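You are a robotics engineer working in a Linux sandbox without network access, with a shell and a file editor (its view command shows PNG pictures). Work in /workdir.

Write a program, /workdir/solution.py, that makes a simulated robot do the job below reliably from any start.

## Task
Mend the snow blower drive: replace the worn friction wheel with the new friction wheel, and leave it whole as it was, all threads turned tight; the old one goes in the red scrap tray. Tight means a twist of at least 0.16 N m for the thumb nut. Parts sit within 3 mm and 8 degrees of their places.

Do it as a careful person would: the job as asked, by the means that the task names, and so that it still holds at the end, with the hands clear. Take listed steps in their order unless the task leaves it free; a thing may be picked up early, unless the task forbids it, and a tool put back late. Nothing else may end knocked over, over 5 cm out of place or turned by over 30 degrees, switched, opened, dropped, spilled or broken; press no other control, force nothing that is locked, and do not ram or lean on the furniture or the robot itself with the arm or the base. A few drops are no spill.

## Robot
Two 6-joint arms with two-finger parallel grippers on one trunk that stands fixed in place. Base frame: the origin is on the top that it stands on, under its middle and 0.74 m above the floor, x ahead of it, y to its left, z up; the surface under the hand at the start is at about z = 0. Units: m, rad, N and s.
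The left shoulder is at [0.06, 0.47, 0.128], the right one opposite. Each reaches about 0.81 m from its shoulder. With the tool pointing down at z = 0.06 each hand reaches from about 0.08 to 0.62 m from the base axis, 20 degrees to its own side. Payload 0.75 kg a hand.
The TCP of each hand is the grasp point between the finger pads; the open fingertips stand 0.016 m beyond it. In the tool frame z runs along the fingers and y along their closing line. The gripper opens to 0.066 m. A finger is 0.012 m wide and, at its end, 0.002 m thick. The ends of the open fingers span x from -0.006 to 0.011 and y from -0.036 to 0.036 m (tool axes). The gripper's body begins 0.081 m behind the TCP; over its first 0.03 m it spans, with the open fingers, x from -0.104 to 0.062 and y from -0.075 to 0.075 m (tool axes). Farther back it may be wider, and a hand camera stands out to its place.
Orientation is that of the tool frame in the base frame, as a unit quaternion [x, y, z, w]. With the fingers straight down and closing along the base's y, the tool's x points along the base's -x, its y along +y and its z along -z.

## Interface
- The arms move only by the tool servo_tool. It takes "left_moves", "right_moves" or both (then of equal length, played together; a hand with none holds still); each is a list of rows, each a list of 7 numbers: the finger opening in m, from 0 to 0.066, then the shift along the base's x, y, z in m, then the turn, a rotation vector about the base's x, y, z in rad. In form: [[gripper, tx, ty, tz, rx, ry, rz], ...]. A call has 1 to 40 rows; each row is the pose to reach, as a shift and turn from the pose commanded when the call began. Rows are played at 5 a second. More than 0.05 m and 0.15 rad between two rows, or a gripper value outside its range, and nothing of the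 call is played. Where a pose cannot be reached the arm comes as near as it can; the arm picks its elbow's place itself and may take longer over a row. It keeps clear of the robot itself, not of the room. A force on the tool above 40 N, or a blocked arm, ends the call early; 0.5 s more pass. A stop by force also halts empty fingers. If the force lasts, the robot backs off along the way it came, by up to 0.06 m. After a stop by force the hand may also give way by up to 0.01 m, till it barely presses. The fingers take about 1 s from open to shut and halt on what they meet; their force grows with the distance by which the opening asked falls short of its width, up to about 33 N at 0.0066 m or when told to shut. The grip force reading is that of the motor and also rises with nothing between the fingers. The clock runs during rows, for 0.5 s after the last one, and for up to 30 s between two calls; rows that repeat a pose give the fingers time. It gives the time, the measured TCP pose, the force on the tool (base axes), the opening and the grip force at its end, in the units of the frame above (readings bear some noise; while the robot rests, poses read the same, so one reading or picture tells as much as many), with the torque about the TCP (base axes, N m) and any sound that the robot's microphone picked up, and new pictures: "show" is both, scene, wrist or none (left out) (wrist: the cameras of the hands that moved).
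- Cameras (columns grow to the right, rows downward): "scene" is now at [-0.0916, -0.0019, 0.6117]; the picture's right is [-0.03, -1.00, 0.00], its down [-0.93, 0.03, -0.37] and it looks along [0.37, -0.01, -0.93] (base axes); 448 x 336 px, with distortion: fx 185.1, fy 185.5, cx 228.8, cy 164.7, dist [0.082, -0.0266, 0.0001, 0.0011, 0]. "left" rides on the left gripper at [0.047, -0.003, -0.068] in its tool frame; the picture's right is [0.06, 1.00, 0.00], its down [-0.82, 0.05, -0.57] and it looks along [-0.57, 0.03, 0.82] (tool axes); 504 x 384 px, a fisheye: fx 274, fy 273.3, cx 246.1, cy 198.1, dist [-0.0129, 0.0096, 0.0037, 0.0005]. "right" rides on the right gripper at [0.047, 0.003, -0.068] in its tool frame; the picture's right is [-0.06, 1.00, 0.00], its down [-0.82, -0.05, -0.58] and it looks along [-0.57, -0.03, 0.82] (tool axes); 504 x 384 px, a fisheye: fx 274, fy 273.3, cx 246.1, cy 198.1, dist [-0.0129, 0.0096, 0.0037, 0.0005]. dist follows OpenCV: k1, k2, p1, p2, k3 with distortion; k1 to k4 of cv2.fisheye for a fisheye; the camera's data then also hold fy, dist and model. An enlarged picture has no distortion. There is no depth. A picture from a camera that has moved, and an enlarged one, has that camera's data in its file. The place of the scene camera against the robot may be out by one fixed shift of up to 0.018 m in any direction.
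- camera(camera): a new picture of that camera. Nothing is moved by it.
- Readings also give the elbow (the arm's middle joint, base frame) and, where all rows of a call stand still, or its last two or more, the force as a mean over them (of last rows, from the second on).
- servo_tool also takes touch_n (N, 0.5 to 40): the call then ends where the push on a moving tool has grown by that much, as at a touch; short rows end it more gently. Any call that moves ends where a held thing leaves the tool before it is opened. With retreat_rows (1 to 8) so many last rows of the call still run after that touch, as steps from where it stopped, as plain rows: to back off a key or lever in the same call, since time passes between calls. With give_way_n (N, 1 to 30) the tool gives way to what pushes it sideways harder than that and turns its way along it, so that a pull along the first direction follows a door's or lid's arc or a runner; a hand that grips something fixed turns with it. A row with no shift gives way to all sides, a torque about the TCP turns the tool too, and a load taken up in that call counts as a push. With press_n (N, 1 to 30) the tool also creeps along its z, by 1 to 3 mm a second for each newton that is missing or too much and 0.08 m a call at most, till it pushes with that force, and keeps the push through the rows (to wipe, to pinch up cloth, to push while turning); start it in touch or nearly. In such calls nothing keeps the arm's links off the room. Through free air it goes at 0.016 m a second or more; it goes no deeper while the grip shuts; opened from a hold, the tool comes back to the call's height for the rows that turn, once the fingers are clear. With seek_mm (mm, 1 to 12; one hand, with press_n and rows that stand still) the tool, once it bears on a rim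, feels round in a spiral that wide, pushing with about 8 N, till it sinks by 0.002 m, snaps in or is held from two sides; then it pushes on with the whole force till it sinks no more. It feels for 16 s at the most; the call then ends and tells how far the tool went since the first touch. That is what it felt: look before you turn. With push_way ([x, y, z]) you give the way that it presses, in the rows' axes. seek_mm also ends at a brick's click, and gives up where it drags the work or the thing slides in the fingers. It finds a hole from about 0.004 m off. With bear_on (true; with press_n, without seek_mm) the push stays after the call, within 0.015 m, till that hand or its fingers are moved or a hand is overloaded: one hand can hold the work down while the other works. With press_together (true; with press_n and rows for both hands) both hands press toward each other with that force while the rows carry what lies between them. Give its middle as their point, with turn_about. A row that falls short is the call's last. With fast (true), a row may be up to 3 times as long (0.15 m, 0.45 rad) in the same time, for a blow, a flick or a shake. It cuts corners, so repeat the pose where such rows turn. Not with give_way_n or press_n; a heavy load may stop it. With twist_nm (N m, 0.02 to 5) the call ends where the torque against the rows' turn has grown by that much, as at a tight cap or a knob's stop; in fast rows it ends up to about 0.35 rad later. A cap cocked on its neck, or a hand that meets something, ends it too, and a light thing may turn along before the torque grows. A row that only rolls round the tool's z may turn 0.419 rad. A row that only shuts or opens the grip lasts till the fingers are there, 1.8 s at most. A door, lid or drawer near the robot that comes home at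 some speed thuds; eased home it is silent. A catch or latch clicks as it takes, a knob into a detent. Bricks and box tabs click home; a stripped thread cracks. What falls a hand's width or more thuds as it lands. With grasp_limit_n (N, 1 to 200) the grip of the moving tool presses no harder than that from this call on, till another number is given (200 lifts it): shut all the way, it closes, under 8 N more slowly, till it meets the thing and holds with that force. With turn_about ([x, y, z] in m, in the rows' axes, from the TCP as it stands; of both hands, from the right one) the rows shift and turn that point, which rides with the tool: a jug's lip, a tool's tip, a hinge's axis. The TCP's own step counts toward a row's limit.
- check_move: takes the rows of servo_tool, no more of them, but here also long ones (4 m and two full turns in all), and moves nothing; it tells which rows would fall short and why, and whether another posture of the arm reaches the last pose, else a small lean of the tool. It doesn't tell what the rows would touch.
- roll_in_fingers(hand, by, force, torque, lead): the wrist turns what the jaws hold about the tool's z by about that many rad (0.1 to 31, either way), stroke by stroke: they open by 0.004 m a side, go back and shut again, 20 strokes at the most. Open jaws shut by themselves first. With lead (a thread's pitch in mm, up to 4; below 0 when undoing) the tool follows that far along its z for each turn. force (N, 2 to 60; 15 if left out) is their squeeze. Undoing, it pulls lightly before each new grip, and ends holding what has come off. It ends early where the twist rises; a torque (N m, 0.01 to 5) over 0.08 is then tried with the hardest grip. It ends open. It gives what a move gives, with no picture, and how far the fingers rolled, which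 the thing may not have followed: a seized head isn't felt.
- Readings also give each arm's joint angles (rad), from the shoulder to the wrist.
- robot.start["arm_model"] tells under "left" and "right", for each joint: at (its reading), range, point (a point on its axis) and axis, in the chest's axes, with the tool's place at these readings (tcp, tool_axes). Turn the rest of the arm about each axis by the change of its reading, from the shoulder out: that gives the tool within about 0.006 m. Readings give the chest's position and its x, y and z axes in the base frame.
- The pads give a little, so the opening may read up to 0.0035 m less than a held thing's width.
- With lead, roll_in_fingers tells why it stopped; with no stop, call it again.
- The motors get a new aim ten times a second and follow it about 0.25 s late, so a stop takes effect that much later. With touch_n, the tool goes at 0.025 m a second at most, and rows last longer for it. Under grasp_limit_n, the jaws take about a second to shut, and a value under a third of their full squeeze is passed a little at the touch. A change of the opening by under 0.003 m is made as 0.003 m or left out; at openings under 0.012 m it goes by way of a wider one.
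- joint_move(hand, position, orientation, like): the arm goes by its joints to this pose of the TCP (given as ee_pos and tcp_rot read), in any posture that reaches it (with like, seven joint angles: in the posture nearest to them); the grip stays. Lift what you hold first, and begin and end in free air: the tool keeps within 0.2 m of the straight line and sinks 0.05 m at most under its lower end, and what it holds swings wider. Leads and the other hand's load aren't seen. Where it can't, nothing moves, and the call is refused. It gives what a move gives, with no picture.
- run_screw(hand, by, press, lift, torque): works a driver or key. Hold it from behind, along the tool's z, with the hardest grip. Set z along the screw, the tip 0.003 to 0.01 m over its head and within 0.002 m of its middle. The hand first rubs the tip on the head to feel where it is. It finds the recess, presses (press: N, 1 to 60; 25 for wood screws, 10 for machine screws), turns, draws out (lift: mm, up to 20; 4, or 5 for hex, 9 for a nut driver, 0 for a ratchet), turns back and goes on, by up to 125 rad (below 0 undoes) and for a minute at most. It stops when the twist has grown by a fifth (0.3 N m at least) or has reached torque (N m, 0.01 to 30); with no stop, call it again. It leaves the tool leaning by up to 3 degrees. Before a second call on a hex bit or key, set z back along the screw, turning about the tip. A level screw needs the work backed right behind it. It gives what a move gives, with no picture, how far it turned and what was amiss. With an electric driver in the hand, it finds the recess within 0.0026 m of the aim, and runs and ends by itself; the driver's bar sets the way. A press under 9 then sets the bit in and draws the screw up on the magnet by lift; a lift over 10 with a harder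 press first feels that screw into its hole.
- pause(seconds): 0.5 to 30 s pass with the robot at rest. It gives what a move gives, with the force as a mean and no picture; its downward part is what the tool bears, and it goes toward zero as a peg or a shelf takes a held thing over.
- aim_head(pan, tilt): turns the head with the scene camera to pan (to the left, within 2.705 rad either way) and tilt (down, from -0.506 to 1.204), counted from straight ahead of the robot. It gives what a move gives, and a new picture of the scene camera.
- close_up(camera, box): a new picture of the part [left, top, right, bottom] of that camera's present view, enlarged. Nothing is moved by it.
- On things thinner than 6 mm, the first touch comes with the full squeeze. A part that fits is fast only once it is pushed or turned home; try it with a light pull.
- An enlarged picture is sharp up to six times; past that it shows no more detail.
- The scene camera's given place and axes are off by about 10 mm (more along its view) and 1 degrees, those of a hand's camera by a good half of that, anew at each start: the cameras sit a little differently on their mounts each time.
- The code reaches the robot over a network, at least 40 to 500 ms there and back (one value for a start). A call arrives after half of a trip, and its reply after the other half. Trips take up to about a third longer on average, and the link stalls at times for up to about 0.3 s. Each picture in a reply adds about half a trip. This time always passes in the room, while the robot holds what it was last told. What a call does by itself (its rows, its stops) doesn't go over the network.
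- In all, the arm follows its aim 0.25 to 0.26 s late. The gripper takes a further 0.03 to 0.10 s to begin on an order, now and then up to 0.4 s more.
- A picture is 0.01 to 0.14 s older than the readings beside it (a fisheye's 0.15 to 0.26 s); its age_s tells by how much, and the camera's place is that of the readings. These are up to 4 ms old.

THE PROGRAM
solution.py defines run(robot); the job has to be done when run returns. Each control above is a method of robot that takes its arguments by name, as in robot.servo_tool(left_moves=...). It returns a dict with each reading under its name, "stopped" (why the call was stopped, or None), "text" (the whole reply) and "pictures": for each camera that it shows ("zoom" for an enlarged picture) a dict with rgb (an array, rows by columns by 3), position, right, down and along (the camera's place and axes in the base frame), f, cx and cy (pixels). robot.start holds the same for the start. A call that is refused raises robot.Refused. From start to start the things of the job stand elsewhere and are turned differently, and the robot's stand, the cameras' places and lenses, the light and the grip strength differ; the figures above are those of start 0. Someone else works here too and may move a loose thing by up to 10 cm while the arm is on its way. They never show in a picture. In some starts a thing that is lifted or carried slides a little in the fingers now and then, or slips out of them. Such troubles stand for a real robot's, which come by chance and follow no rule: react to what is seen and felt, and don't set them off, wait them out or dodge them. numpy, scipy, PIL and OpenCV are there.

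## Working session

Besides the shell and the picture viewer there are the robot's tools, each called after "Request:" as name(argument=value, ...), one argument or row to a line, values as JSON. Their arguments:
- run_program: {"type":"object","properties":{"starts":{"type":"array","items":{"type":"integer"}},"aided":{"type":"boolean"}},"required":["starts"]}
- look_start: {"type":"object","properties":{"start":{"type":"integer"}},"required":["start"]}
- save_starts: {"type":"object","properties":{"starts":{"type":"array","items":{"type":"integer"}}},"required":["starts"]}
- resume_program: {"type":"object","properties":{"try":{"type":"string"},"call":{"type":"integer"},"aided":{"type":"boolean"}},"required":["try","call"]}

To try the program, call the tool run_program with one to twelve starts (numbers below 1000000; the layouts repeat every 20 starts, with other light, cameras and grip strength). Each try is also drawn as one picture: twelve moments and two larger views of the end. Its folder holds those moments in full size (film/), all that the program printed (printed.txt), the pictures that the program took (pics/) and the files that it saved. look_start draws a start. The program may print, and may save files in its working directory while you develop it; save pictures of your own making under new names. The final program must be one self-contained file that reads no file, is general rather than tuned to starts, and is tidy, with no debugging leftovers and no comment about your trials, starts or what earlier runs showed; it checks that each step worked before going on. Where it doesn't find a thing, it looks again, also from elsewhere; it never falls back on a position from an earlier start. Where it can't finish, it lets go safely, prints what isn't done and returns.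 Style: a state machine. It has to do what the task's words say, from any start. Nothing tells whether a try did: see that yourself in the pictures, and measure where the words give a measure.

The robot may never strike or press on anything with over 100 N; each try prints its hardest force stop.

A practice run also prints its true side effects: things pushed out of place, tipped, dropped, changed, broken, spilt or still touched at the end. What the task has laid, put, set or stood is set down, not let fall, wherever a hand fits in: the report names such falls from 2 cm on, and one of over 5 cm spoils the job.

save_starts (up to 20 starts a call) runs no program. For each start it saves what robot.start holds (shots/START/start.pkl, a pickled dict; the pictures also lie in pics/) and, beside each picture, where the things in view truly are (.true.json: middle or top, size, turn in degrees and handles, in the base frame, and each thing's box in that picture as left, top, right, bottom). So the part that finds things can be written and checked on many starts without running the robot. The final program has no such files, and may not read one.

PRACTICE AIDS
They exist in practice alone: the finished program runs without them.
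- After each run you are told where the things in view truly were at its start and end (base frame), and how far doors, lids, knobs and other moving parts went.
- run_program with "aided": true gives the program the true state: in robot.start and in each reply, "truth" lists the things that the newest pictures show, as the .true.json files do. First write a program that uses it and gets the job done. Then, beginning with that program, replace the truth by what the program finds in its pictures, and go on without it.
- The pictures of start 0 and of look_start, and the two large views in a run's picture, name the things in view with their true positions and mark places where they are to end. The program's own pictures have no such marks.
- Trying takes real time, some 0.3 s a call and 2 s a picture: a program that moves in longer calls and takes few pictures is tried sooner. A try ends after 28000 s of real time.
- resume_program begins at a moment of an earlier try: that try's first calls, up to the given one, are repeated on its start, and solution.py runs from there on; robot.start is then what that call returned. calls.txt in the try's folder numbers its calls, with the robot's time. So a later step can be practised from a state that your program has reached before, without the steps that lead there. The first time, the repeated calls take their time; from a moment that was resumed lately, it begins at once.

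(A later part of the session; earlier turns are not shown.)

View /workdir/pics/m.png

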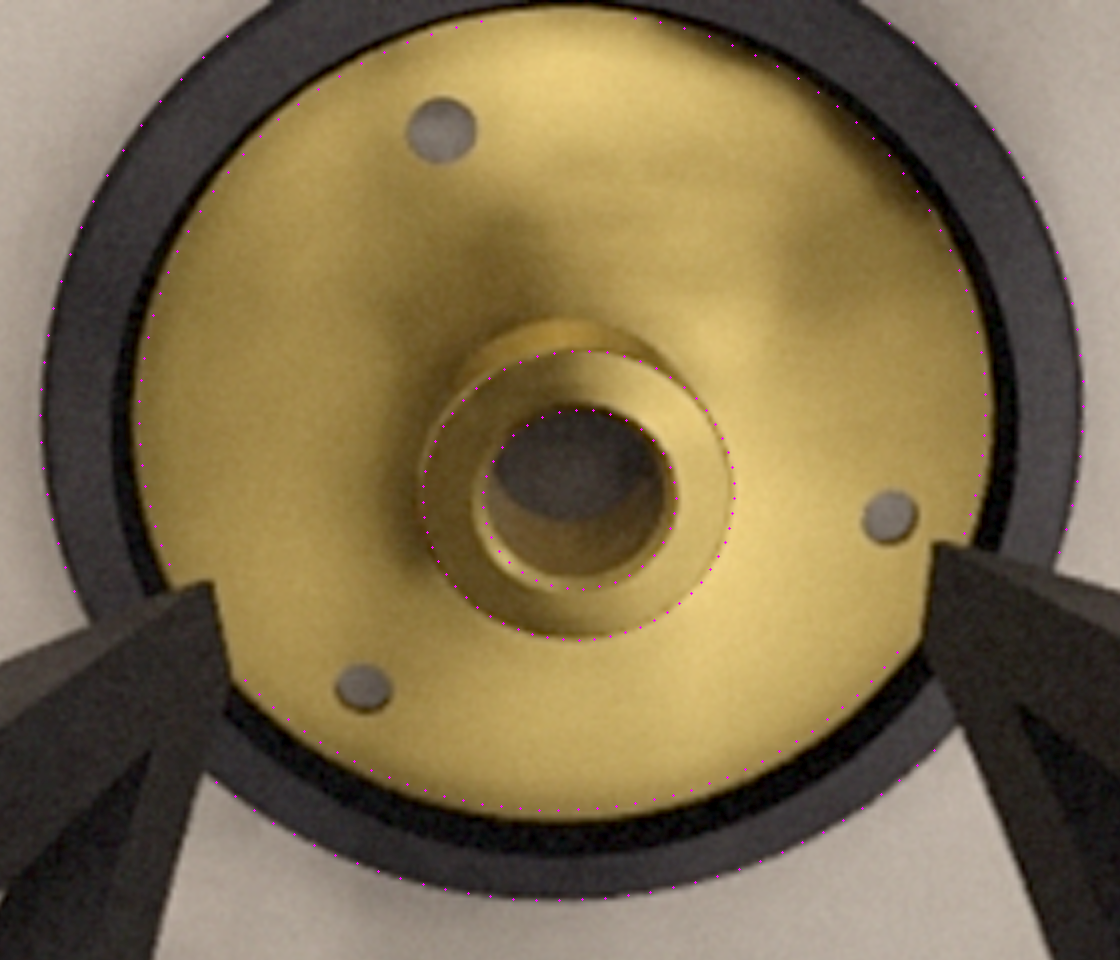

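```bash
cd /workdir; ls; ls dev; wc -l dev/*.py; cat dev/build.sh
```

```text
__pycache__
dev
mos.py
pics
runs
shots
solution.py
start0
tab.py
__pycache__
a1.py
a2.py
a3.py
a4.py
build.sh
crop.py
dev_tail.py
devtools.py
fing.py
g2.py
g3.py
geo.py
h.py
lib.py
mounts.pkl
old_p3_hand.py
old_p4_job.py
p1_vision.py
p2_parts.py
p3_hand.py
p4_bench.py
p5_job.py
resid.py
show.py
sv.py
t1.py
t2.py
t3.py
t4.py
t5.py
t6.py
v.py
x1.py
x2.py
x3.py
xbase.py
    18 dev/a1.py
    11 dev/a2.py
     9 dev/a3.py
    17 dev/a4.py
    10 dev/crop.py
    91 dev/dev_tail.py
    22 dev/devtools.py
    77 dev/fing.py
    24 dev/g2.py
    19 dev/g3.py
    75 dev/geo.py
    34 dev/h.py
    38 dev/lib.py
   168 dev/old_p3_hand.py
   226 dev/old_p4_job.py
   364 dev/p1_vision.py
    62 dev/p2_parts.py
   308 dev/p3_hand.py
   300 dev/p4_bench.py
   377 dev/p5_job.py
    21 dev/resid.py
     9 dev/show.py
    14 dev/sv.py
    10 dev/t1.py
    12 dev/t2.py
    15 dev/t3.py
    29 dev/t4.py
    24 dev/t5.py
    10 dev/t6.py
   107 dev/v.py
    42 dev/x1.py
    24 dev/x2.py
    20 dev/x3.py
    79 dev/xbase.py
  2666 total
#!/bin/bash
# build.sh [resume tuple] [extra files]
cd /workdir/dev; R=${1:-None}; shift
(cat p1_vision.py p2_parts.py p3_hand.py p4_bench.py p5_job.py dev_tail.py "$@"; echo "RESUME = $R"; echo "VERBOSE = ${VERBOSE:-0}") > ../solution.py; python3 -m py_compile ../solution.py
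```

```bash
cd /workdir/dev; cat p1_vision.py p2_parts.py
```

```text
from collections import Counter
from enum import Enum

import cv2
import numpy as np
from scipy.spatial.transform import Rotation

MM = 1e-3
DEG = np.pi / 180
UP = np.array([0.0, 0.0, 1.0])


# ---------------------------------------------------------------- rigid motions

def pose(rot=None, at=(0, 0, 0)):
    T = np.eye(4)
    if rot is not None:
        T[:3, :3] = rot
    T[:3, 3] = at
    return T


def inverse(T):
    return pose(T[:3, :3].T, -T[:3, :3].T @ T[:3, 3])


def turn(vector):
    return Rotation.from_rotvec(vector).as_matrix()


def rotvec(T):
    return Rotation.from_matrix(T[:3, :3]).as_rotvec()


def carry(T, points):
    return np.asarray(points, float) @ T[:3, :3].T + T[:3, 3]


def motion(x):
    return pose(turn(x[3:]), x[:3])


def flat(at, yaw=0.0):
    return pose(turn(UP * yaw), at)


def yaw_of(T):
    return np.arctan2(T[1, 0], T[0, 0])


def tilt_of(T):
    return np.arccos(np.clip(T[2, 2], -1, 1))


def moved(T, shift):
    return pose(T[:3, :3], T[:3, 3] + shift)


def difference(A, B):
    """The shift and the turn (base axes) that take pose B to pose A."""
    return np.r_[A[:3, 3] - B[:3, 3], rotvec(A[:3, :3] @ B[:3, :3].T)]


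def displaced(T, x):
    return pose(turn(x[3:]) @ T[:3, :3], T[:3, 3] + x[:3])


def wrap(angle, period=2 * np.pi):
    return (angle + period / 2) % period - period / 2


def norm(v):
    return np.linalg.norm(v, axis=-1)


def unit(v):
    return v / (norm(v)[..., None] + 1e-12)


# ---------------------------------------------------------------- pictures

class View:
    """A picture with its camera. `place` is the camera's pose in the base frame."""

    def __init__(self, picture):
        self.rgb = picture['rgb']
        axes = np.array([picture['right'], picture['down'], picture['along']], float).T
        self.place = pose(Rotation.from_matrix(axes).as_matrix(), picture['position'])
        self.f = np.array([picture['f'], picture.get('fy', picture['f'])])
        self.c = np.array([picture['cx'], picture['cy']])
        self.model = picture.get('model')
        self.dist = np.array(picture.get('dist', np.zeros(5)), float)
        self.fingers = None
        self.cues = {}

    def pixels(self, points):
        """Projects points given in the camera's frame."""
        xy, z, k = points[..., :2], points[..., 2:], self.dist
        if self.model == 'fisheye':
            r = norm(xy)[..., None] + 1e-12
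            a = np.arctan2(r, z)
            b = a * a
            q = xy / r * a * (1 + b * (k[0] + b * (k[1] + b * (k[2] + b * k[3]))))
        else:
            q = xy / np.maximum(z, 1e-4)
            if self.model:
                b = np.minimum((q * q).sum(-1, keepdims=True), 2.5)
                q = q * (1 + b * (k[0] + b * k[1]) + 2 * (q @ k[[3, 2]])[..., None]) + b * k[[3, 2]]
        return q * self.f + self.c

    def rays(self, uv):
        """Directions, in the base frame, in which these pixels look."""
        uv = np.asarray(uv, float).reshape(-1, 1, 2)
        K = np.array([[self.f[0], 0, self.c[0]], [0, self.f[1], self.c[1]], [0, 0, 1]])
        if self.model == 'fisheye':
            q = cv2.fisheye.undistortPoints(uv, K, self.dist[:4])
        else:
            q = cv2.undistortPoints(uv, K, self.dist)
        return unit(np.c_[q.reshape(-1, 2), np.ones(len(q))]) @ self.place[:3, :3].T

    def project(self, points):
        return self.pixels(carry(inverse(self.place), points))

    def on_level(self, uv, z):
        d, eye = self.rays(uv), self.place[:3, 3]
        return eye + d * ((z - eye[2]) / np.minimum(d[:, 2], -1e-3))[:, None]

    def shows(self, points):
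        """Which points (base frame) lie inside the picture and not behind the hand's own fingers."""
        local = carry(inverse(self.place), points)
        uv = self.pixels(local)
        size = np.array(self.rgb.shape[1::-1])
        seen = (local[..., 2] > 0.01) & (uv > 4).all(-1) & (uv < size - 5).all(-1)
        if self.fingers is not None:
            for planes in self.fingers:
                seen &= (unit(local) @ planes.T < -0.012).any(-1)
        return seen

    def cue(self, name):
        """The picture as one number a pixel: how light, red, blue or golden it is."""
        if name not in self.cues:
            r, g, b = cv2.split(cv2.GaussianBlur(self.rgb.astype(np.float32), (0, 0), 0.7))
            around = cv2.GaussianBlur(r + g + b + 90, (0, 0), 6 if self.model == 'fisheye' else 1)
            self.cues[name] = {'light': lambda: np.sqrt((r + g + b) / 3 + 4) / 6,
                               'red': lambda: 2.5 * (r - g) / around,
                               'blue': lambda: 2.5 * (b - r) / around,
                               'gold': lambda: 3.5 * (g - b) / around}[name]()
        return self.cues[name]

    def sample(self, name, uv):
        uv = uv.astype(np.float32)
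        return cv2.remap(self.cue(name), uv[..., 0], uv[..., 1], cv2.INTER_LINEAR,
                         borderMode=cv2.BORDER_REPLICATE)


CUES = ('light', 'red', 'blue', 'gold')
EDGE = np.dtype([('at', float, 3), ('along', float, 3), ('out', float, 3), ('cue', int), ('sign', int),
                 ('rank', int), ('side', int), ('tag', 'U8')])
NEAR, FAR = 1, -1


def edge(at, along, out, cue, sign, rank=0, side=0, tag=''):
    """Points of an outline. sign is +1 where the cue falls outward, -1 where it rises, 0 for either.
    Rank 0 is used to find a thing, higher ranks only to refine; some edges show only on one side."""
    e = np.zeros(len(at), EDGE)
    e['at'], e['along'], e['out'] = at, along, out
    e['cue'], e['sign'], e['rank'], e['side'], e['tag'] = CUES.index(cue), sign, rank, side, tag
    return e


def ring(radius, z, cue, sign, rank=0, side=0, at=(0, 0), tag=''):
    """A level circle; lengths in mm."""
    a = np.linspace(0, 2 * np.pi, int(np.clip(3 * radius, 24, 120)), endpoint=False)
    out = np.c_[np.cos(a), np.sin(a), 0 * a]
    return edge((np.r_[at, z] + radius * out) * MM, np.cross(UP, out), out, cue, sign, rank, side, tag)


def line(a, b, out, count, cue, sign, rank=0, side=0, tag=''):
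    """A straight edge; lengths in mm."""
    a, b = np.array(a, float), np.array(b, float)
    share = (np.arange(count)[:, None] + 1) / (count + 1)
    return edge((a + (b - a) * share) * MM, unit(b - a), out, cue, sign, rank, side, tag)


class Shape:
    """What can be seen of a thing: its edges, the upright tubes (x, y, bore, radius, foot, top; mm)
    that make up its body, and the posts (x, y, radius, foot, top, cue, sign, rank) whose sides show."""

    def __init__(self, edges=(), tubes=(), posts=()):
        self.edges = np.concatenate([np.zeros(0, EDGE), *edges])
        self.tubes, self.posts = list(tubes), list(posts)

    def __add__(self, other):
        return Shape([self.edges, other.edges], self.tubes + other.tubes, self.posts + other.posts)

    def shifted(self, x, y, z):
        edges = self.edges.copy()
        edges['at'] += np.array([x, y, z]) * MM
        return Shape([edges], [(a + x, b + y, c, d, e + z, f + z) for a, b, c, d, e, f in self.tubes],
                     [(a + x, b + y, c, d + z, e + z, *rest) for a, b, c, d, e, *rest in self.posts])

    def without(self, *tags):
        return Shape([self.edges[~np.isin(self.edges['tag'], tags)]], self.tubes, self.posts)

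    def hides(self, points, eye):
        """Which points the body hides from the eye (all in the shape's frame)."""
        hidden = np.zeros(len(points), bool)
        d = eye - points
        rise = np.where(np.abs(d[:, 2]) < 1e-9, 1e-9, d[:, 2])
        skin = 0.2 * MM
        for x, y, bore, radius, foot, top in np.reshape(self.tubes, (-1, 6)) * MM:
            ends = (np.array([[foot + skin], [top - skin]]) - points[:, 2]) / rise
            t0, t1 = np.clip(np.sort(ends, axis=0), 0, 1)
            q = points[:, :2] - (x, y)
            nearest = np.clip(-(q * d[:, :2]).sum(1) / (norm(d[:, :2]) ** 2 + 1e-12), t0, t1)
            r0, r1, least = (norm(q + d[:, :2] * t[:, None]) for t in (t0, t1, nearest))
            hidden |= (t1 > t0) & (least < radius - skin) & (np.maximum(r0, r1) > (bore + skin) * (bore > 0))
        return hidden

    def outline(self, eye):
        """The edges that can be seen from the eye (in the shape's frame)."""
        edges = [self.edges]
        for x, y, radius, foot, top, cue, sign, rank in self.posts:
            to_eye = eye[:2] / MM - (x, y)
            if norm(to_eye) > 1.5 * radius:
                for side in (-1, 1):
                    a = np.arctan2(to_eye[1], to_eye[0]) + side * np.arccos(radius / norm(to_eye))
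                    out = np.array([np.cos(a), np.sin(a), 0])
                    edges.append(line((x, y, foot) + radius * out, (x, y, top) + radius * out, out,
                                      int(np.clip(top - foot, 4, 20) // 1.5), cue, sign, rank, tag='post'))
        e = np.concatenate(edges)
        e = e[e['side'] * ((eye - e['at']) * e['out']).sum(1) >= 0]
        return e[~self.hides(e['at'], eye)]


def seen_edges(view, shape, T, others=()):
    """The edges of a shape at pose T that the picture should show; `others` are (shape, pose) in the way."""
    eye = view.place[:3, 3]
    e = shape.outline(carry(inverse(T), eye))
    points = carry(T, e['at'])
    keep = view.shows(points)
    for other, place in others:
        keep &= ~other.hides(carry(inverse(place), points), carry(inverse(place), eye))
    return e[keep]


def measure(view, e, T, reach):
    """Looks across each expected edge for the real one; gives its pixel, the normal and whether it was found."""
    uv = view.project(carry(T, e['at']))
    along = unit(view.project(carry(T, e['at'] + 1e-4 * e['along'])) - uv)
    normal = along[:, ::-1] * (1, -1)
    normal *= np.sign(((view.project(carry(T, e['at'] + 1e-4 * e['out'])) - uv) * normal).sum(1))[:, None]
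    t = np.arange(-int(2 * reach) - 3, int(2 * reach) + 4) / 2
    profile = np.zeros((len(e), len(t)))
    for cue in np.unique(e['cue']):
        k = e['cue'] == cue
        profile[k] = view.sample(CUES[cue], uv[k, None] + normal[k, None] * t[:, None])
    step, t = (profile[:, :-4] - profile[:, 4:]) / 2, t[2:-2]
    step = np.where(e['sign'][:, None] == 0, np.abs(step), step * e['sign'][:, None])
    peak = (step[:, 1:-1] >= step[:, :-2]) & (step[:, 1:-1] >= step[:, 2:])
    best = np.argmax((step * (1 - 0.4 * (t / reach) ** 2))[:, 1:-1] * peak, axis=1) + 1
    a, b, c = (step[np.arange(len(e)), best + i] for i in (-1, 0, 1))
    found = (b > 0.02) & (b >= a) & (b >= c)
    offset = t[best] + 0.25 * (a - c) / np.minimum(a - 2 * b + c, -1e-6)
    return uv + normal * (offset * found)[:, None], normal, found


class Fit:
    """Moves a shape from a guessed pose until its edges lie on those in one or more pictures.

    `spread` is how far the guess may be off: shifts and turns in the frame `pivot`.
    `slack` is how far (m) an edge may lie from its guessed place."""

    def __init__(self, views, shapes, guess, spread, pivot=None, slack=0.006, others=()):
        views, shapes = (x if isinstance(x, list) else [x] for x in (views, shapes))
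        pivot = guess if pivot is None else pivot
        self.place = lambda x: pivot @ motion(x) @ inverse(pivot) @ guess
        prior = np.diag(1 / np.square(spread))
        x = np.zeros(6)
        centre = carry(guess, shapes[0].edges['at'].mean(0))
        zoom = views[0].f[0] / norm(centre - views[0].place[:3, 3])
        finest = max(2.0, 0.0009 * zoom)
        reaches = [max(3.0, slack * zoom)]
        while reaches[-1] > finest:
            reaches.append(max(finest, reaches[-1] * 0.62))
        for reach in reaches + [finest]:
            rank = 0 if reach > 3.5 * finest else 1 if reach > 1.5 * finest else 2
            sets = []
            for view, shape in zip(views, shapes):
                e = seen_edges(view, shape, self.place(x), others)
                e = e[e['rank'] <= rank]
                if len(e):
                    sets.append((view, e, *measure(view, e, self.place(x), reach)))
            if not sets:
                break
            found = np.concatenate([s[4] for s in sets])
            for scale in np.array([0.6, 0.3, 0.22]) * reach:
                r = self.misses(sets, x)
                J = np.array([self.misses(sets, x + h) - r for h in 1e-6 * np.eye(6)]).T * 1e6
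                weighted = J.T * found / (scale ** 2 + r ** 2) / 4
                x = x - np.linalg.solve(weighted @ J + prior, weighted @ r + prior @ x)
        self.x, self.pose = x, self.place(x)
        self.edges, self.hit, self.doubt = np.zeros(0, EDGE), np.zeros(0, bool), np.array(spread)
        if sets:
            self.edges = np.concatenate([s[1] for s in sets])
            self.hit = found & (np.abs(self.misses(sets, x)) < 0.75 * finest)
            self.doubt = np.sqrt(np.diag(np.linalg.inv(weighted @ J + prior)))

    def misses(self, sets, x):
        T = self.place(x)
        return np.concatenate([((view.project(carry(T, e['at'])) - uv) * normal).sum(1)
                               for view, e, uv, normal, _ in sets])

    def share(self, tag=None, least=12):
        """The share of the main edges, or of those with a tag, that were found where they belong."""
        k = self.edges['rank'] == 0 if tag is None else self.edges['tag'] == tag
        return self.hit[k].sum() / max(k.sum(), least)


def contrast(view, e, points, width):
    """For each row of points (base frame) of the edges e, from -1 to 1: how well the picture bears them out."""
    inner, outer = (view.project(points + s * width * e['out']) for s in (-1, 1))
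    seen = view.shows(points)
    score = np.zeros(points.shape[:-1])
    for cue in np.unique(e['cue']):
        k = e['cue'] == cue
        score[:, k] = view.sample(CUES[cue], inner[:, k]) - view.sample(CUES[cue], outer[:, k])
    score = np.where(e['sign'] == 0, np.abs(score) * 2, score * e['sign'])
    return (np.clip(score / 0.3, -1, 1) * seen).sum(1) / np.maximum(seen.sum(1), 0.6 * len(e))


def search(view, shape, guess, span, step, yaws=(0.0,), count=3):
    """Tries a shape at level shifts (and yaws) from a guessed pose; gives the best (score, pose) pairs."""
    ticks = np.arange(-span, span + step / 2, step)
    shifts = np.stack(np.meshgrid(ticks, ticks, [0.0]), -1).reshape(-1, 3)
    shifts = shifts[norm(shifts) <= span + step]
    found = []
    for yaw in yaws:
        T = guess @ flat((0, 0, 0), yaw)
        e = shape.outline(carry(inverse(T), view.place[:3, 3]))
        e = e[e['rank'] == 0]
        e = e[::len(e) // 70 + 1]
        e['out'] = e['out'] @ T[:3, :3].T
        points = carry(T, e['at'])
        scores = np.concatenate([contrast(view, e, points + part[:, None], 0.8 * step)
                                 for part in np.array_split(shifts, len(shifts) // 3000 + 1)])
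        found += [(scores[i], moved(T, shifts[i])) for i in np.argsort(-scores)[:40 * count]]
    best = []
    for score, T in sorted(found, key=lambda f: -f[0]):
        if len(best) < count and all(norm((T - other)[:3, 3]) > 4 * step for _, other in best):
            best.append((score, T))
    return best


def turn_to_holes(view, shape, T):
    """The pose T of a disc with three holes, turned so that they lie where the picture shows them."""
    holes = shape.edges[shape.edges['tag'] == 'hole']
    turned = [T @ flat((0, 0, 0), yaw) for yaw in np.arange(-60, 60, 1.5) * DEG]
    scores = []
    for place in turned:
        e = holes.copy()
        e['out'] = e['out'] @ place[:3, :3].T
        scores.append(contrast(view, e, carry(place, e['at'])[None], 1.2 * MM)[0])
    return turned[np.argmax(scores)]


# ---------------------------------------------------------------- the parts (mm, each from its own underside)

THIRD = 2 * np.pi / 3
STUDS = [(50 * np.cos(k * THIRD), 50 * np.sin(k * THIRD)) for k in range(3)]

WHEEL_BODY = [(0, 0, 11.5, 20, 0, 24), (0, 0, 11.5, 64, 0, 3), (0, 0, 63.6, 75, 0, 13.5)]

BEARING = Shape([ring(16.95, 12, 'blue', 1, tag='bearing'), ring(12.0, 12, 'blue', -1, 1, tag='bearing'),
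                 ring(20, 11.5, 'light', 0, 2, FAR)], [(0, 0, 8.7, 19.8, 0, 12)])
NUT = Shape([ring(12.85, 31.6, 'red', 1, 0, FAR, tag='nut'), ring(12.85, 19.9, 'red', 1, tag='nut'),
             ring(8, 0.3, 'gold', 1, 1, NEAR, tag='foot')],
            [(0, 0, 0, 12.85, 19.9, 32), (0, 0, 0, 8, 0, 20)],
            [(0, 0, 13, 20, 31, 'red', 1, 1), (0, 0, 8, 0, 20, 'gold', 1, 1)])
PLATE = Shape([ring(61.5, 3, 'light', 0, tag='plate'), ring(25.6, 15.5, 'light', 0, 2),
               ring(21.5, 15.5, 'light', 0, 2),
               *(ring(4.4, 3, 'light', 0, 1, at=at, tag='hole') for at in STUDS)],
              [(0, 0, 21, 61.5, 0, 3), (0, 0, 21, 25.6, 0, 15.5)])
WORN = Shape([ring(63.6, 3, 'red', 1, tag='worn'), ring(63.5, 13.4, 'red', 1, 0, NEAR, tag='worn'),
              ring(63.4, 13.4, 'light', -1, 2, FAR), ring(73.9, 13.4, 'light', 0, 2, FAR),
              ring(20, 23.3, 'light', 0, 2, tag='hub'), ring(11.8, 23.3, 'light', 0, 2, tag='hub')], WHEEL_BODY)
NEW = Shape([ring(63.6, 3, 'gold', 1, tag='new'), ring(63.5, 13.4, 'gold', 1, 0, NEAR, tag='new'),
             ring(75.3, 13.3, 'light', -1, 0, FAR, tag='tyre'), ring(75.6, 1, 'light', -1, 0, NEAR, tag='tyre'),
             ring(19.9, 23.9, 'light', 0, 2, tag='hub'), ring(12.3, 23.9, 'light', 0, 2, tag='hub'),
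             *(ring(4, 3, 'gold', -1, 1, at=at, tag='hole') for at in STUDS)], WHEEL_BODY)
CLAMPED_PLATE = Shape([ring(61.5, 3, 'light', 1, tag='plate'), ring(25.6, 15.5, 'light', 0, 2)], PLATE.tubes)
SHAFT = Shape([ring(6.95, 119.3, 'light', 0, 2, tag='shaft'),
               *(ring(3, 69.6, 'light', 0, 2, at=at, tag='stud') for at in STUDS)],
              [(0, 0, 0, 8.5, 50, 118), (0, 0, 0, 10.5, 50, 105), (0, 0, 0, 59.6, 44, 50)])
FLANGE = Shape([ring(59.6, 50, 'light', 0, tag='flange')])
SIDES = [np.array(v) for v in ((1, 0, 0), (0, 1, 0), (-1, 0, 0), (0, -1, 0))]
TRAY = Shape([line(95 * (out - along) + z * UP, 95 * (out + along) + z * UP, out, 24, 'red', 1, side=side)
              for out, along in zip(SIDES, SIDES[1:] + SIDES[:1]) for z, side in ((25, FAR), (1, NEAR))])

FINGER_TIP = [(9.1, 1.6, 15.2), (9.1, 0, 15.2), (-0.5, 0, 14.9)]
FINGER_SIDES = [((16.25, 16.85, -20), FINGER_TIP[0]), (FINGER_TIP[1], FINGER_TIP[2]),
                (FINGER_TIP[2], (-22.4, 6.05, -45))]
FINGER_INSIDE = np.array([3, 12, -15])


def finger_sides(width):
    """For each finger, the straight edges (tool frame, mm) of its outline in the hand's camera, and a point in it."""
    for side in (-1, 1):
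        def put(p):
            return (np.array(p) + (0, width / MM / 2, 0)) * (1, side, 1)
        yield [(put(a), put(b)) for a, b in FINGER_SIDES], put(FINGER_INSIDE)


def finger_planes(width, mount):
    """For each finger, the inward normals (camera frame) of the planes that bound what it hides."""
    for sides, inside in finger_sides(width):
        normals = np.array([unit(np.cross(*carry(inverse(mount), np.array(s) * MM))) for s in sides])
        yield normals * np.sign(normals @ carry(inverse(mount), inside * MM))[:, None]


def finger_shape(width, mount):
    edges = []
    for (sides, _), planes in zip(finger_sides(width), finger_planes(width, mount)):
        for (a, b), inward, count in zip(sides, planes, (25, 6, 25)):
            edges.append(line(a, b, -mount[:3, :3] @ inward, count, 'light', -1))
    return Shape(edges)
```

```bash
cd /workdir/dev; cat p3_hand.py
```

```text
# ---------------------------------------------------------------- an arm with its gripper and camera

OPEN = 0.066
PAD = np.array([0.0015, 0.0, 0.009])
WRIST, STRETCH, FOLD = 0.2, 0.595, 0.19
SWING_IN, SWING_OUT, ROLL = 1.315, 1.1, 2.88
JOINTS = [0, 1, 3, 4, 5, 6]
FRICTION_BAND = np.array([0.0045, 0.009, 0.007, 0.0025, 0.002, 0.003])
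CAMERA_MOUNT = {'left': pose(turn([-0.4895, -0.4618, 1.4596]), [0.0470, -0.0028, -0.0690]),
                'right': pose(turn([-0.4688, -0.4982, 1.5750]), [0.0471, 0.0028, -0.0686])}


class Trouble(Exception):
    """A step did not work."""


class Slip(Trouble):
    """What the hand held has left it."""


def pointing_down(heading, lean=0.0):
    """Tool axes with the camera looking toward `heading`; `lean` swings the fingers that way, too."""
    ch, sh, cl, sl = np.cos(heading), np.sin(heading), np.cos(lean), np.sin(lean)
    return np.array([[-ch * cl, -sh, ch * sl], [-sh * cl, ch, sh * sl], [-sl, 0, -cl]])


def heading_of(tool):
    return np.arctan2(-tool[0, 1], tool[1, 1])


def pads_at(point, axes):
    """The tool pose that has the middle of its finger pads at a point."""
    return pose(axes, point - axes @ PAD)


def apart(A, B):
    return norm(difference(A, B) * (1, 1, 1, 0.1, 0.1, 0.1))


class Link:
    """The robot, with its newest readings."""

    def __init__(self, robot):
        self.robot, self.last = robot, dict(robot.start)

    def call(self, name, **arguments):
        try:
            reply = getattr(self.robot, name)(**arguments)
        except self.robot.Refused as refusal:
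            raise Trouble(f'{name} was refused: {refusal}')
        self.last.update(reply)
        return reply


class Hand:
    """Poses given to and by a hand are true ones: the motors' readings plus the error that its camera has seen."""

    def __init__(self, link, side):
        self.link, self.side = link, side
        model, chest = link.last['arm_model'][side], np.array(link.last['chest position'])
        self.zero = np.array(model['at'])[JOINTS]
        self.hinges = np.array(model['point'])[JOINTS] + chest
        self.axes = unit(np.array(model['axis'])[JOINTS])
        self.tool_at_zero = pose(Rotation.from_matrix(np.array(model['tool_axes']).T).as_matrix(),
                                 model['tcp'] + chest)
        self.shoulder = self.hinges[1]
        self.mount = CAMERA_MOUNT[side]
        self.error, self.known_errors = np.zeros(6), []
        self.friction, self.sag, self.axis = np.zeros(6), np.zeros(3), UP
        self.opening = OPEN
        self.held = None

    # readings

    def read(self, name):
        return np.array(self.link.last[f'{self.side}_{name}'])

    @property
    def joints(self):
        return self.read('joint angles')[JOINTS]

    @property
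    def reading(self):
        return pose(Rotation.from_quat(self.read('tcp_rot')).as_matrix(), self.read('ee_pos'))

    @property
    def tool(self):
        return displaced(self.reading, self.error)

    @property
    def height(self):
        return self.tool[2, 3]

    @property
    def width(self):
        return float(self.read('width'))

    # reach

    def azimuth(self, tool):
        wrist = carry(tool, (0, 0, -WRIST)) - self.shoulder
        return np.arctan2(wrist[1], wrist[0])

    def roll(self, tool):
        return wrap(heading_of(tool) - self.azimuth(tool))

    def spare(self, *tools):
        """How far (m) these tool poses lie inside the arm's reach."""
        margins = []
        for tool in tools:
            wrist = carry(tool, (0, 0, -WRIST)) - self.error[:3] - self.shoulder
            wrist += np.cross(self.error[3:], WRIST * tool[:3, 2])
            inward, radius = np.arctan2(wrist[1], wrist[0]) * -np.sign(self.shoulder[1]), norm(wrist[:2])
            margins += [STRETCH - norm(wrist), radius - FOLD, norm(tool[:2, 3] - self.shoulder[:2]) - 0.85 * FOLD,
                        (SWING_IN - inward) * radius, (SWING_OUT + inward) * radius,
                        ROLL - abs(self.roll(tool) - self.error[5])]
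        return min(margins)

    def eased(self, tool, about=None):
        """The tool pose, tilted as little as it takes about a point (the pads) to bring it into reach."""
        about = carry(tool, PAD) if about is None else about
        for angle in np.arange(0, 45) * DEG:
            tilts = [turn([angle * np.cos(a), angle * np.sin(a), 0]) for a in np.arange(0, 360, 15) * DEG]
            best = max((pose(tilt, about - tilt @ about) @ tool for tilt in tilts), key=self.spare)
            if self.spare(best) >= 0:
                return best
        raise Trouble(f'the {self.side} hand cannot reach {tool[:3, 3].round(2)}')

    def jacobian(self):
        T, axes, hinges = np.eye(4), [], []
        for axis, hinge, angle in zip(self.axes, self.hinges, self.joints - self.zero):
            axes.append(T[:3, :3] @ axis)
            hinges.append(carry(T, hinge))
            rot = turn(axis * angle)
            T = T @ pose(rot, hinge - rot @ hinge)
        return np.vstack([np.cross(axes, (T @ self.tool_at_zero)[:3, 3] - hinges).T, np.transpose(axes)])

    # moving

    def servo(self, rows, **options):
        before = self.joints
        reply = self.link.call('servo_tool', **{f'{self.side}_moves': np.asarray(rows, float).tolist()}, **options)
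        change = self.joints - before
        self.friction = np.where(np.abs(change) > 0.003, np.sign(change), self.friction)
        if self.held and (self.width < 0.004 or 'left the tool' in (reply['stopped'] or '')):
            raise Slip(f'the {self.held.name} slipped out of the fingers')
        return reply

    def path(self, target, step):
        """Shifts and turns that lead straight to a tool pose, with the wrist rolling the way it can."""
        start = self.reading
        goal = pose(turn(-self.error[3:]) @ target[:3, :3], target[:3, 3] - self.error[:3])
        swings = [rotvec(T[:3, :3] @ pointing_down(heading_of(T)).T) for T in (start, goal)]
        twist = self.roll(goal) - self.roll(start) + self.azimuth(goal) - self.azimuth(start)
        shift = goal[:3, 3] - start[:3, 3]
        count = int(max(1, np.ceil(norm(shift) / step), np.ceil((abs(twist) + norm(swings[1] - swings[0])) / 0.135)))
        return [np.r_[shift * s, rotvec(turn(swings[0] * (1 - s) + swings[1] * s)
                                        @ pointing_down(heading_of(start) + twist * s) @ start[:3, :3].T)]
                for s in np.arange(1, count + 1) / count]

    def move(self, target, step=0.025, exact=False, **options):
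        """Goes straight toward a tool pose. `exact` first takes up the joints' friction, for fine moves."""
        path, leg = self.path(target, step), max(int(0.1 / step), 4 if self.held else 8)
        for _ in range(len(path) // leg):
            if len(path) > leg + 2:
                reply = self.servo([[self.opening, *way] for way in path[:leg]], **options)
                if reply['stopped']:
                    return reply
                path = self.path(target, step)
        before, friction = self.joints, self.friction
        if exact:
            J = self.jacobian()
            wanted = np.linalg.solve(J.T @ J + 1e-6 * np.eye(6), J.T @ path[-1])
            extra = FRICTION_BAND * (np.sign(wanted) - friction) * np.clip(np.abs(wanted) / 0.0015 - 0.4, 0, 1)
            path = [way + J @ extra * min(1, (k + 1) / 4) for k, way in enumerate(path + path[-1:] * 3)]
            path = path[:max(4, len(path) - 3)]
        reply = self.servo([[self.opening, *way] for way in (path + path[-1:])[:40]], **options)
        if exact:
            self.friction = np.clip(friction + (wanted + extra - (self.joints - before)) / FRICTION_BAND, -1, 1)
        return reply

    def go(self, target, near=0.003, step=0.025):
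        """Moves to a tool pose and corrects until it is there, level errors counting most."""
        for _ in range(5):
            reply = self.move(target, step, exact=True)
            if reply['stopped']:
                raise Trouble(f'the {self.side} hand was stopped on its way: {reply["stopped"]}')
            miss = norm(difference(target, self.tool) * (1, 1, 0.5, 0.05, 0.05, 0.05))
            if miss < near:
                break
        note('go', self, target, _)
        if miss > near + 0.006:
            raise Trouble(f'the {self.side} hand does not get to {target[:3, 3].round(2)}')

    def rise(self, height, step=0.01):
        """Lifts the tool straight up to at least this height, as far as the arm reaches."""
        if self.height < height:
            target = self.eased(moved(self.tool, UP * (height + 0.004 - self.height)))
            for _ in range(4):
                if self.height < height:
                    self.move(target, step, exact=True)

    def lower(self, target, force=4.0):
        """Goes down toward a tool pose until the tool bears on something; gives whether it does."""
        touched = np.inf
        for _ in range(10):
            reply = self.move(target, 0.004, touch_n=force)
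            note('lower', self, target)
            if not reply['stopped'] and self.height < target[2, 3] + 0.003:
                return False
            if touched - self.height < 0.0012:
                break
            touched = self.height
        return True

    def shift(self, way, **options):
        return self.servo([[self.opening, *way, 0, 0, 0]] * 2, **options)

    def grip(self, opening, rest=2):
        self.opening = min(opening, OPEN)
        self.servo([[self.opening, 0, 0, 0, 0, 0, 0]] * rest)

    def spin(self, angle, first=(), step=0.4, same_axis=False, **options):
        """Plays the rows `first`, then rolls the wrist (anticlockwise from above)."""
        rows = [np.array(row, float) for row in first] or [np.r_[self.opening, np.zeros(6)]]
        start, self.opening = rows[-1], rows[-1][0]
        if not same_axis:
            self.axis = turn(start[4:]) @ unit(self.sag - self.reading[:3, 2])
        for share in np.linspace(0, 1, int(abs(angle) / step) + 2)[1:]:
            rows.append(np.r_[start[:4], rotvec(turn(self.axis * angle * share) @ turn(start[4:]))])
        return self.servo(rows + rows[-1:], **options)

    def spin_true(self, angle):
        """Rolls the wrist in free air and learns from its wobble how far the tool hangs off its aim."""
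        before = -self.reading[:3, 2]
        self.spin(angle)
        wobble = -self.reading[:3, 2] - before
        self.sag += np.linalg.lstsq(turn(before * angle) - np.eye(3), wobble, rcond=1e-3)[0]
        self.sag *= min(1, 0.05 / (norm(self.sag) + 1e-9))
        note('sag', self, wobble)

    def pull(self, force=8.0):
        """Tries what the fingers hold with a light pull; gives whether it came away."""
        start = self.height
        for _ in range(3):
            reply = self.servo([[self.opening, 0, 0, 0.004 * k, 0, 0, 0] for k in range(1, 6)], touch_n=force)
            note('pull', self, start)
            if self.height > start + 0.008 or reply['stopped'] and self.height < start + 0.0035:
                break
        return self.height > start + 0.006

    def hold(self, part, place):
        """Takes in that the fingers have shut on a part, which centres it and squares it to their pads."""
        grasp = inverse(self.tool) @ place
        centre = carry(grasp, part.grip * UP)
        part.grasp = pose(turn((-grasp[1, 2], 0, 0)), centre * (1, 0, 1)) @ pose(None, -centre) @ grasp
        self.held, part.state = part, 'held'

    def putting(self, place, heading, period=None):
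        """The tool pose that sets what is held upright at a place, turned by whole periods toward a heading."""
        yaw = wrap(heading - heading_of(place @ inverse(self.held.grasp)))
        yaw -= wrap(yaw, period) if period else 0
        return place @ flat((0, 0, 0), yaw) @ inverse(self.held.grasp)

    # seeing

    def look(self):
        view = View(self.link.call('camera', camera=self.side)['pictures'][self.side])
        view.reading = view.place @ inverse(CAMERA_MOUNT[self.side])
        view.reading[:3, 3] = self.reading[:3, 3]
        view.tool = displaced(view.reading, self.error)
        view.place = view.tool @ self.mount
        view.fingers = list(finger_planes(self.width, self.mount))
        return view

    def calibrate(self):
        """Finds how the camera sits on the hand from the outline of the fingers at two openings."""
        views, shapes = [], []
        for opening in (0.03, OPEN):
            self.grip(opening, rest=4)
            view = self.look()
            view.place, view.fingers = self.mount, None
            views.append(view)
            shapes.append(finger_shape(self.width, self.mount))
        fit = Fit(views, shapes, np.eye(4), [0.004, 0.004, 0.007, 0.008, 0.008, 0.008], self.mount, slack=0.011)
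        if fit.share() > 0.6:
            self.mount = inverse(fit.pose) @ self.mount
        return fit.share() > 0.6

    def correct(self, view, seen, true):
        """Takes in that a thing which truly has one pose was seen at another."""
        tool = true @ inverse(seen) @ view.tool
        self.error = difference(tool, view.reading)
        view.tool, view.place = tool, tool @ self.mount

    def remember(self):
        self.known_errors.insert(0, (self.tool, self.error))

    def recall(self, target):
        """Takes up the error that was measured nearest to a tool pose, turned with the shoulder."""
        if self.known_errors:
            tool, error = min(self.known_errors, key=lambda known: apart(target, known[0]))
            self.error = (error.reshape(2, 3) @ turn(UP * (self.azimuth(tool) - self.azimuth(target)))).ravel()

    def knows(self, target):
        return any(apart(target, tool) < 0.03 for tool, _ in self.known_errors)
```

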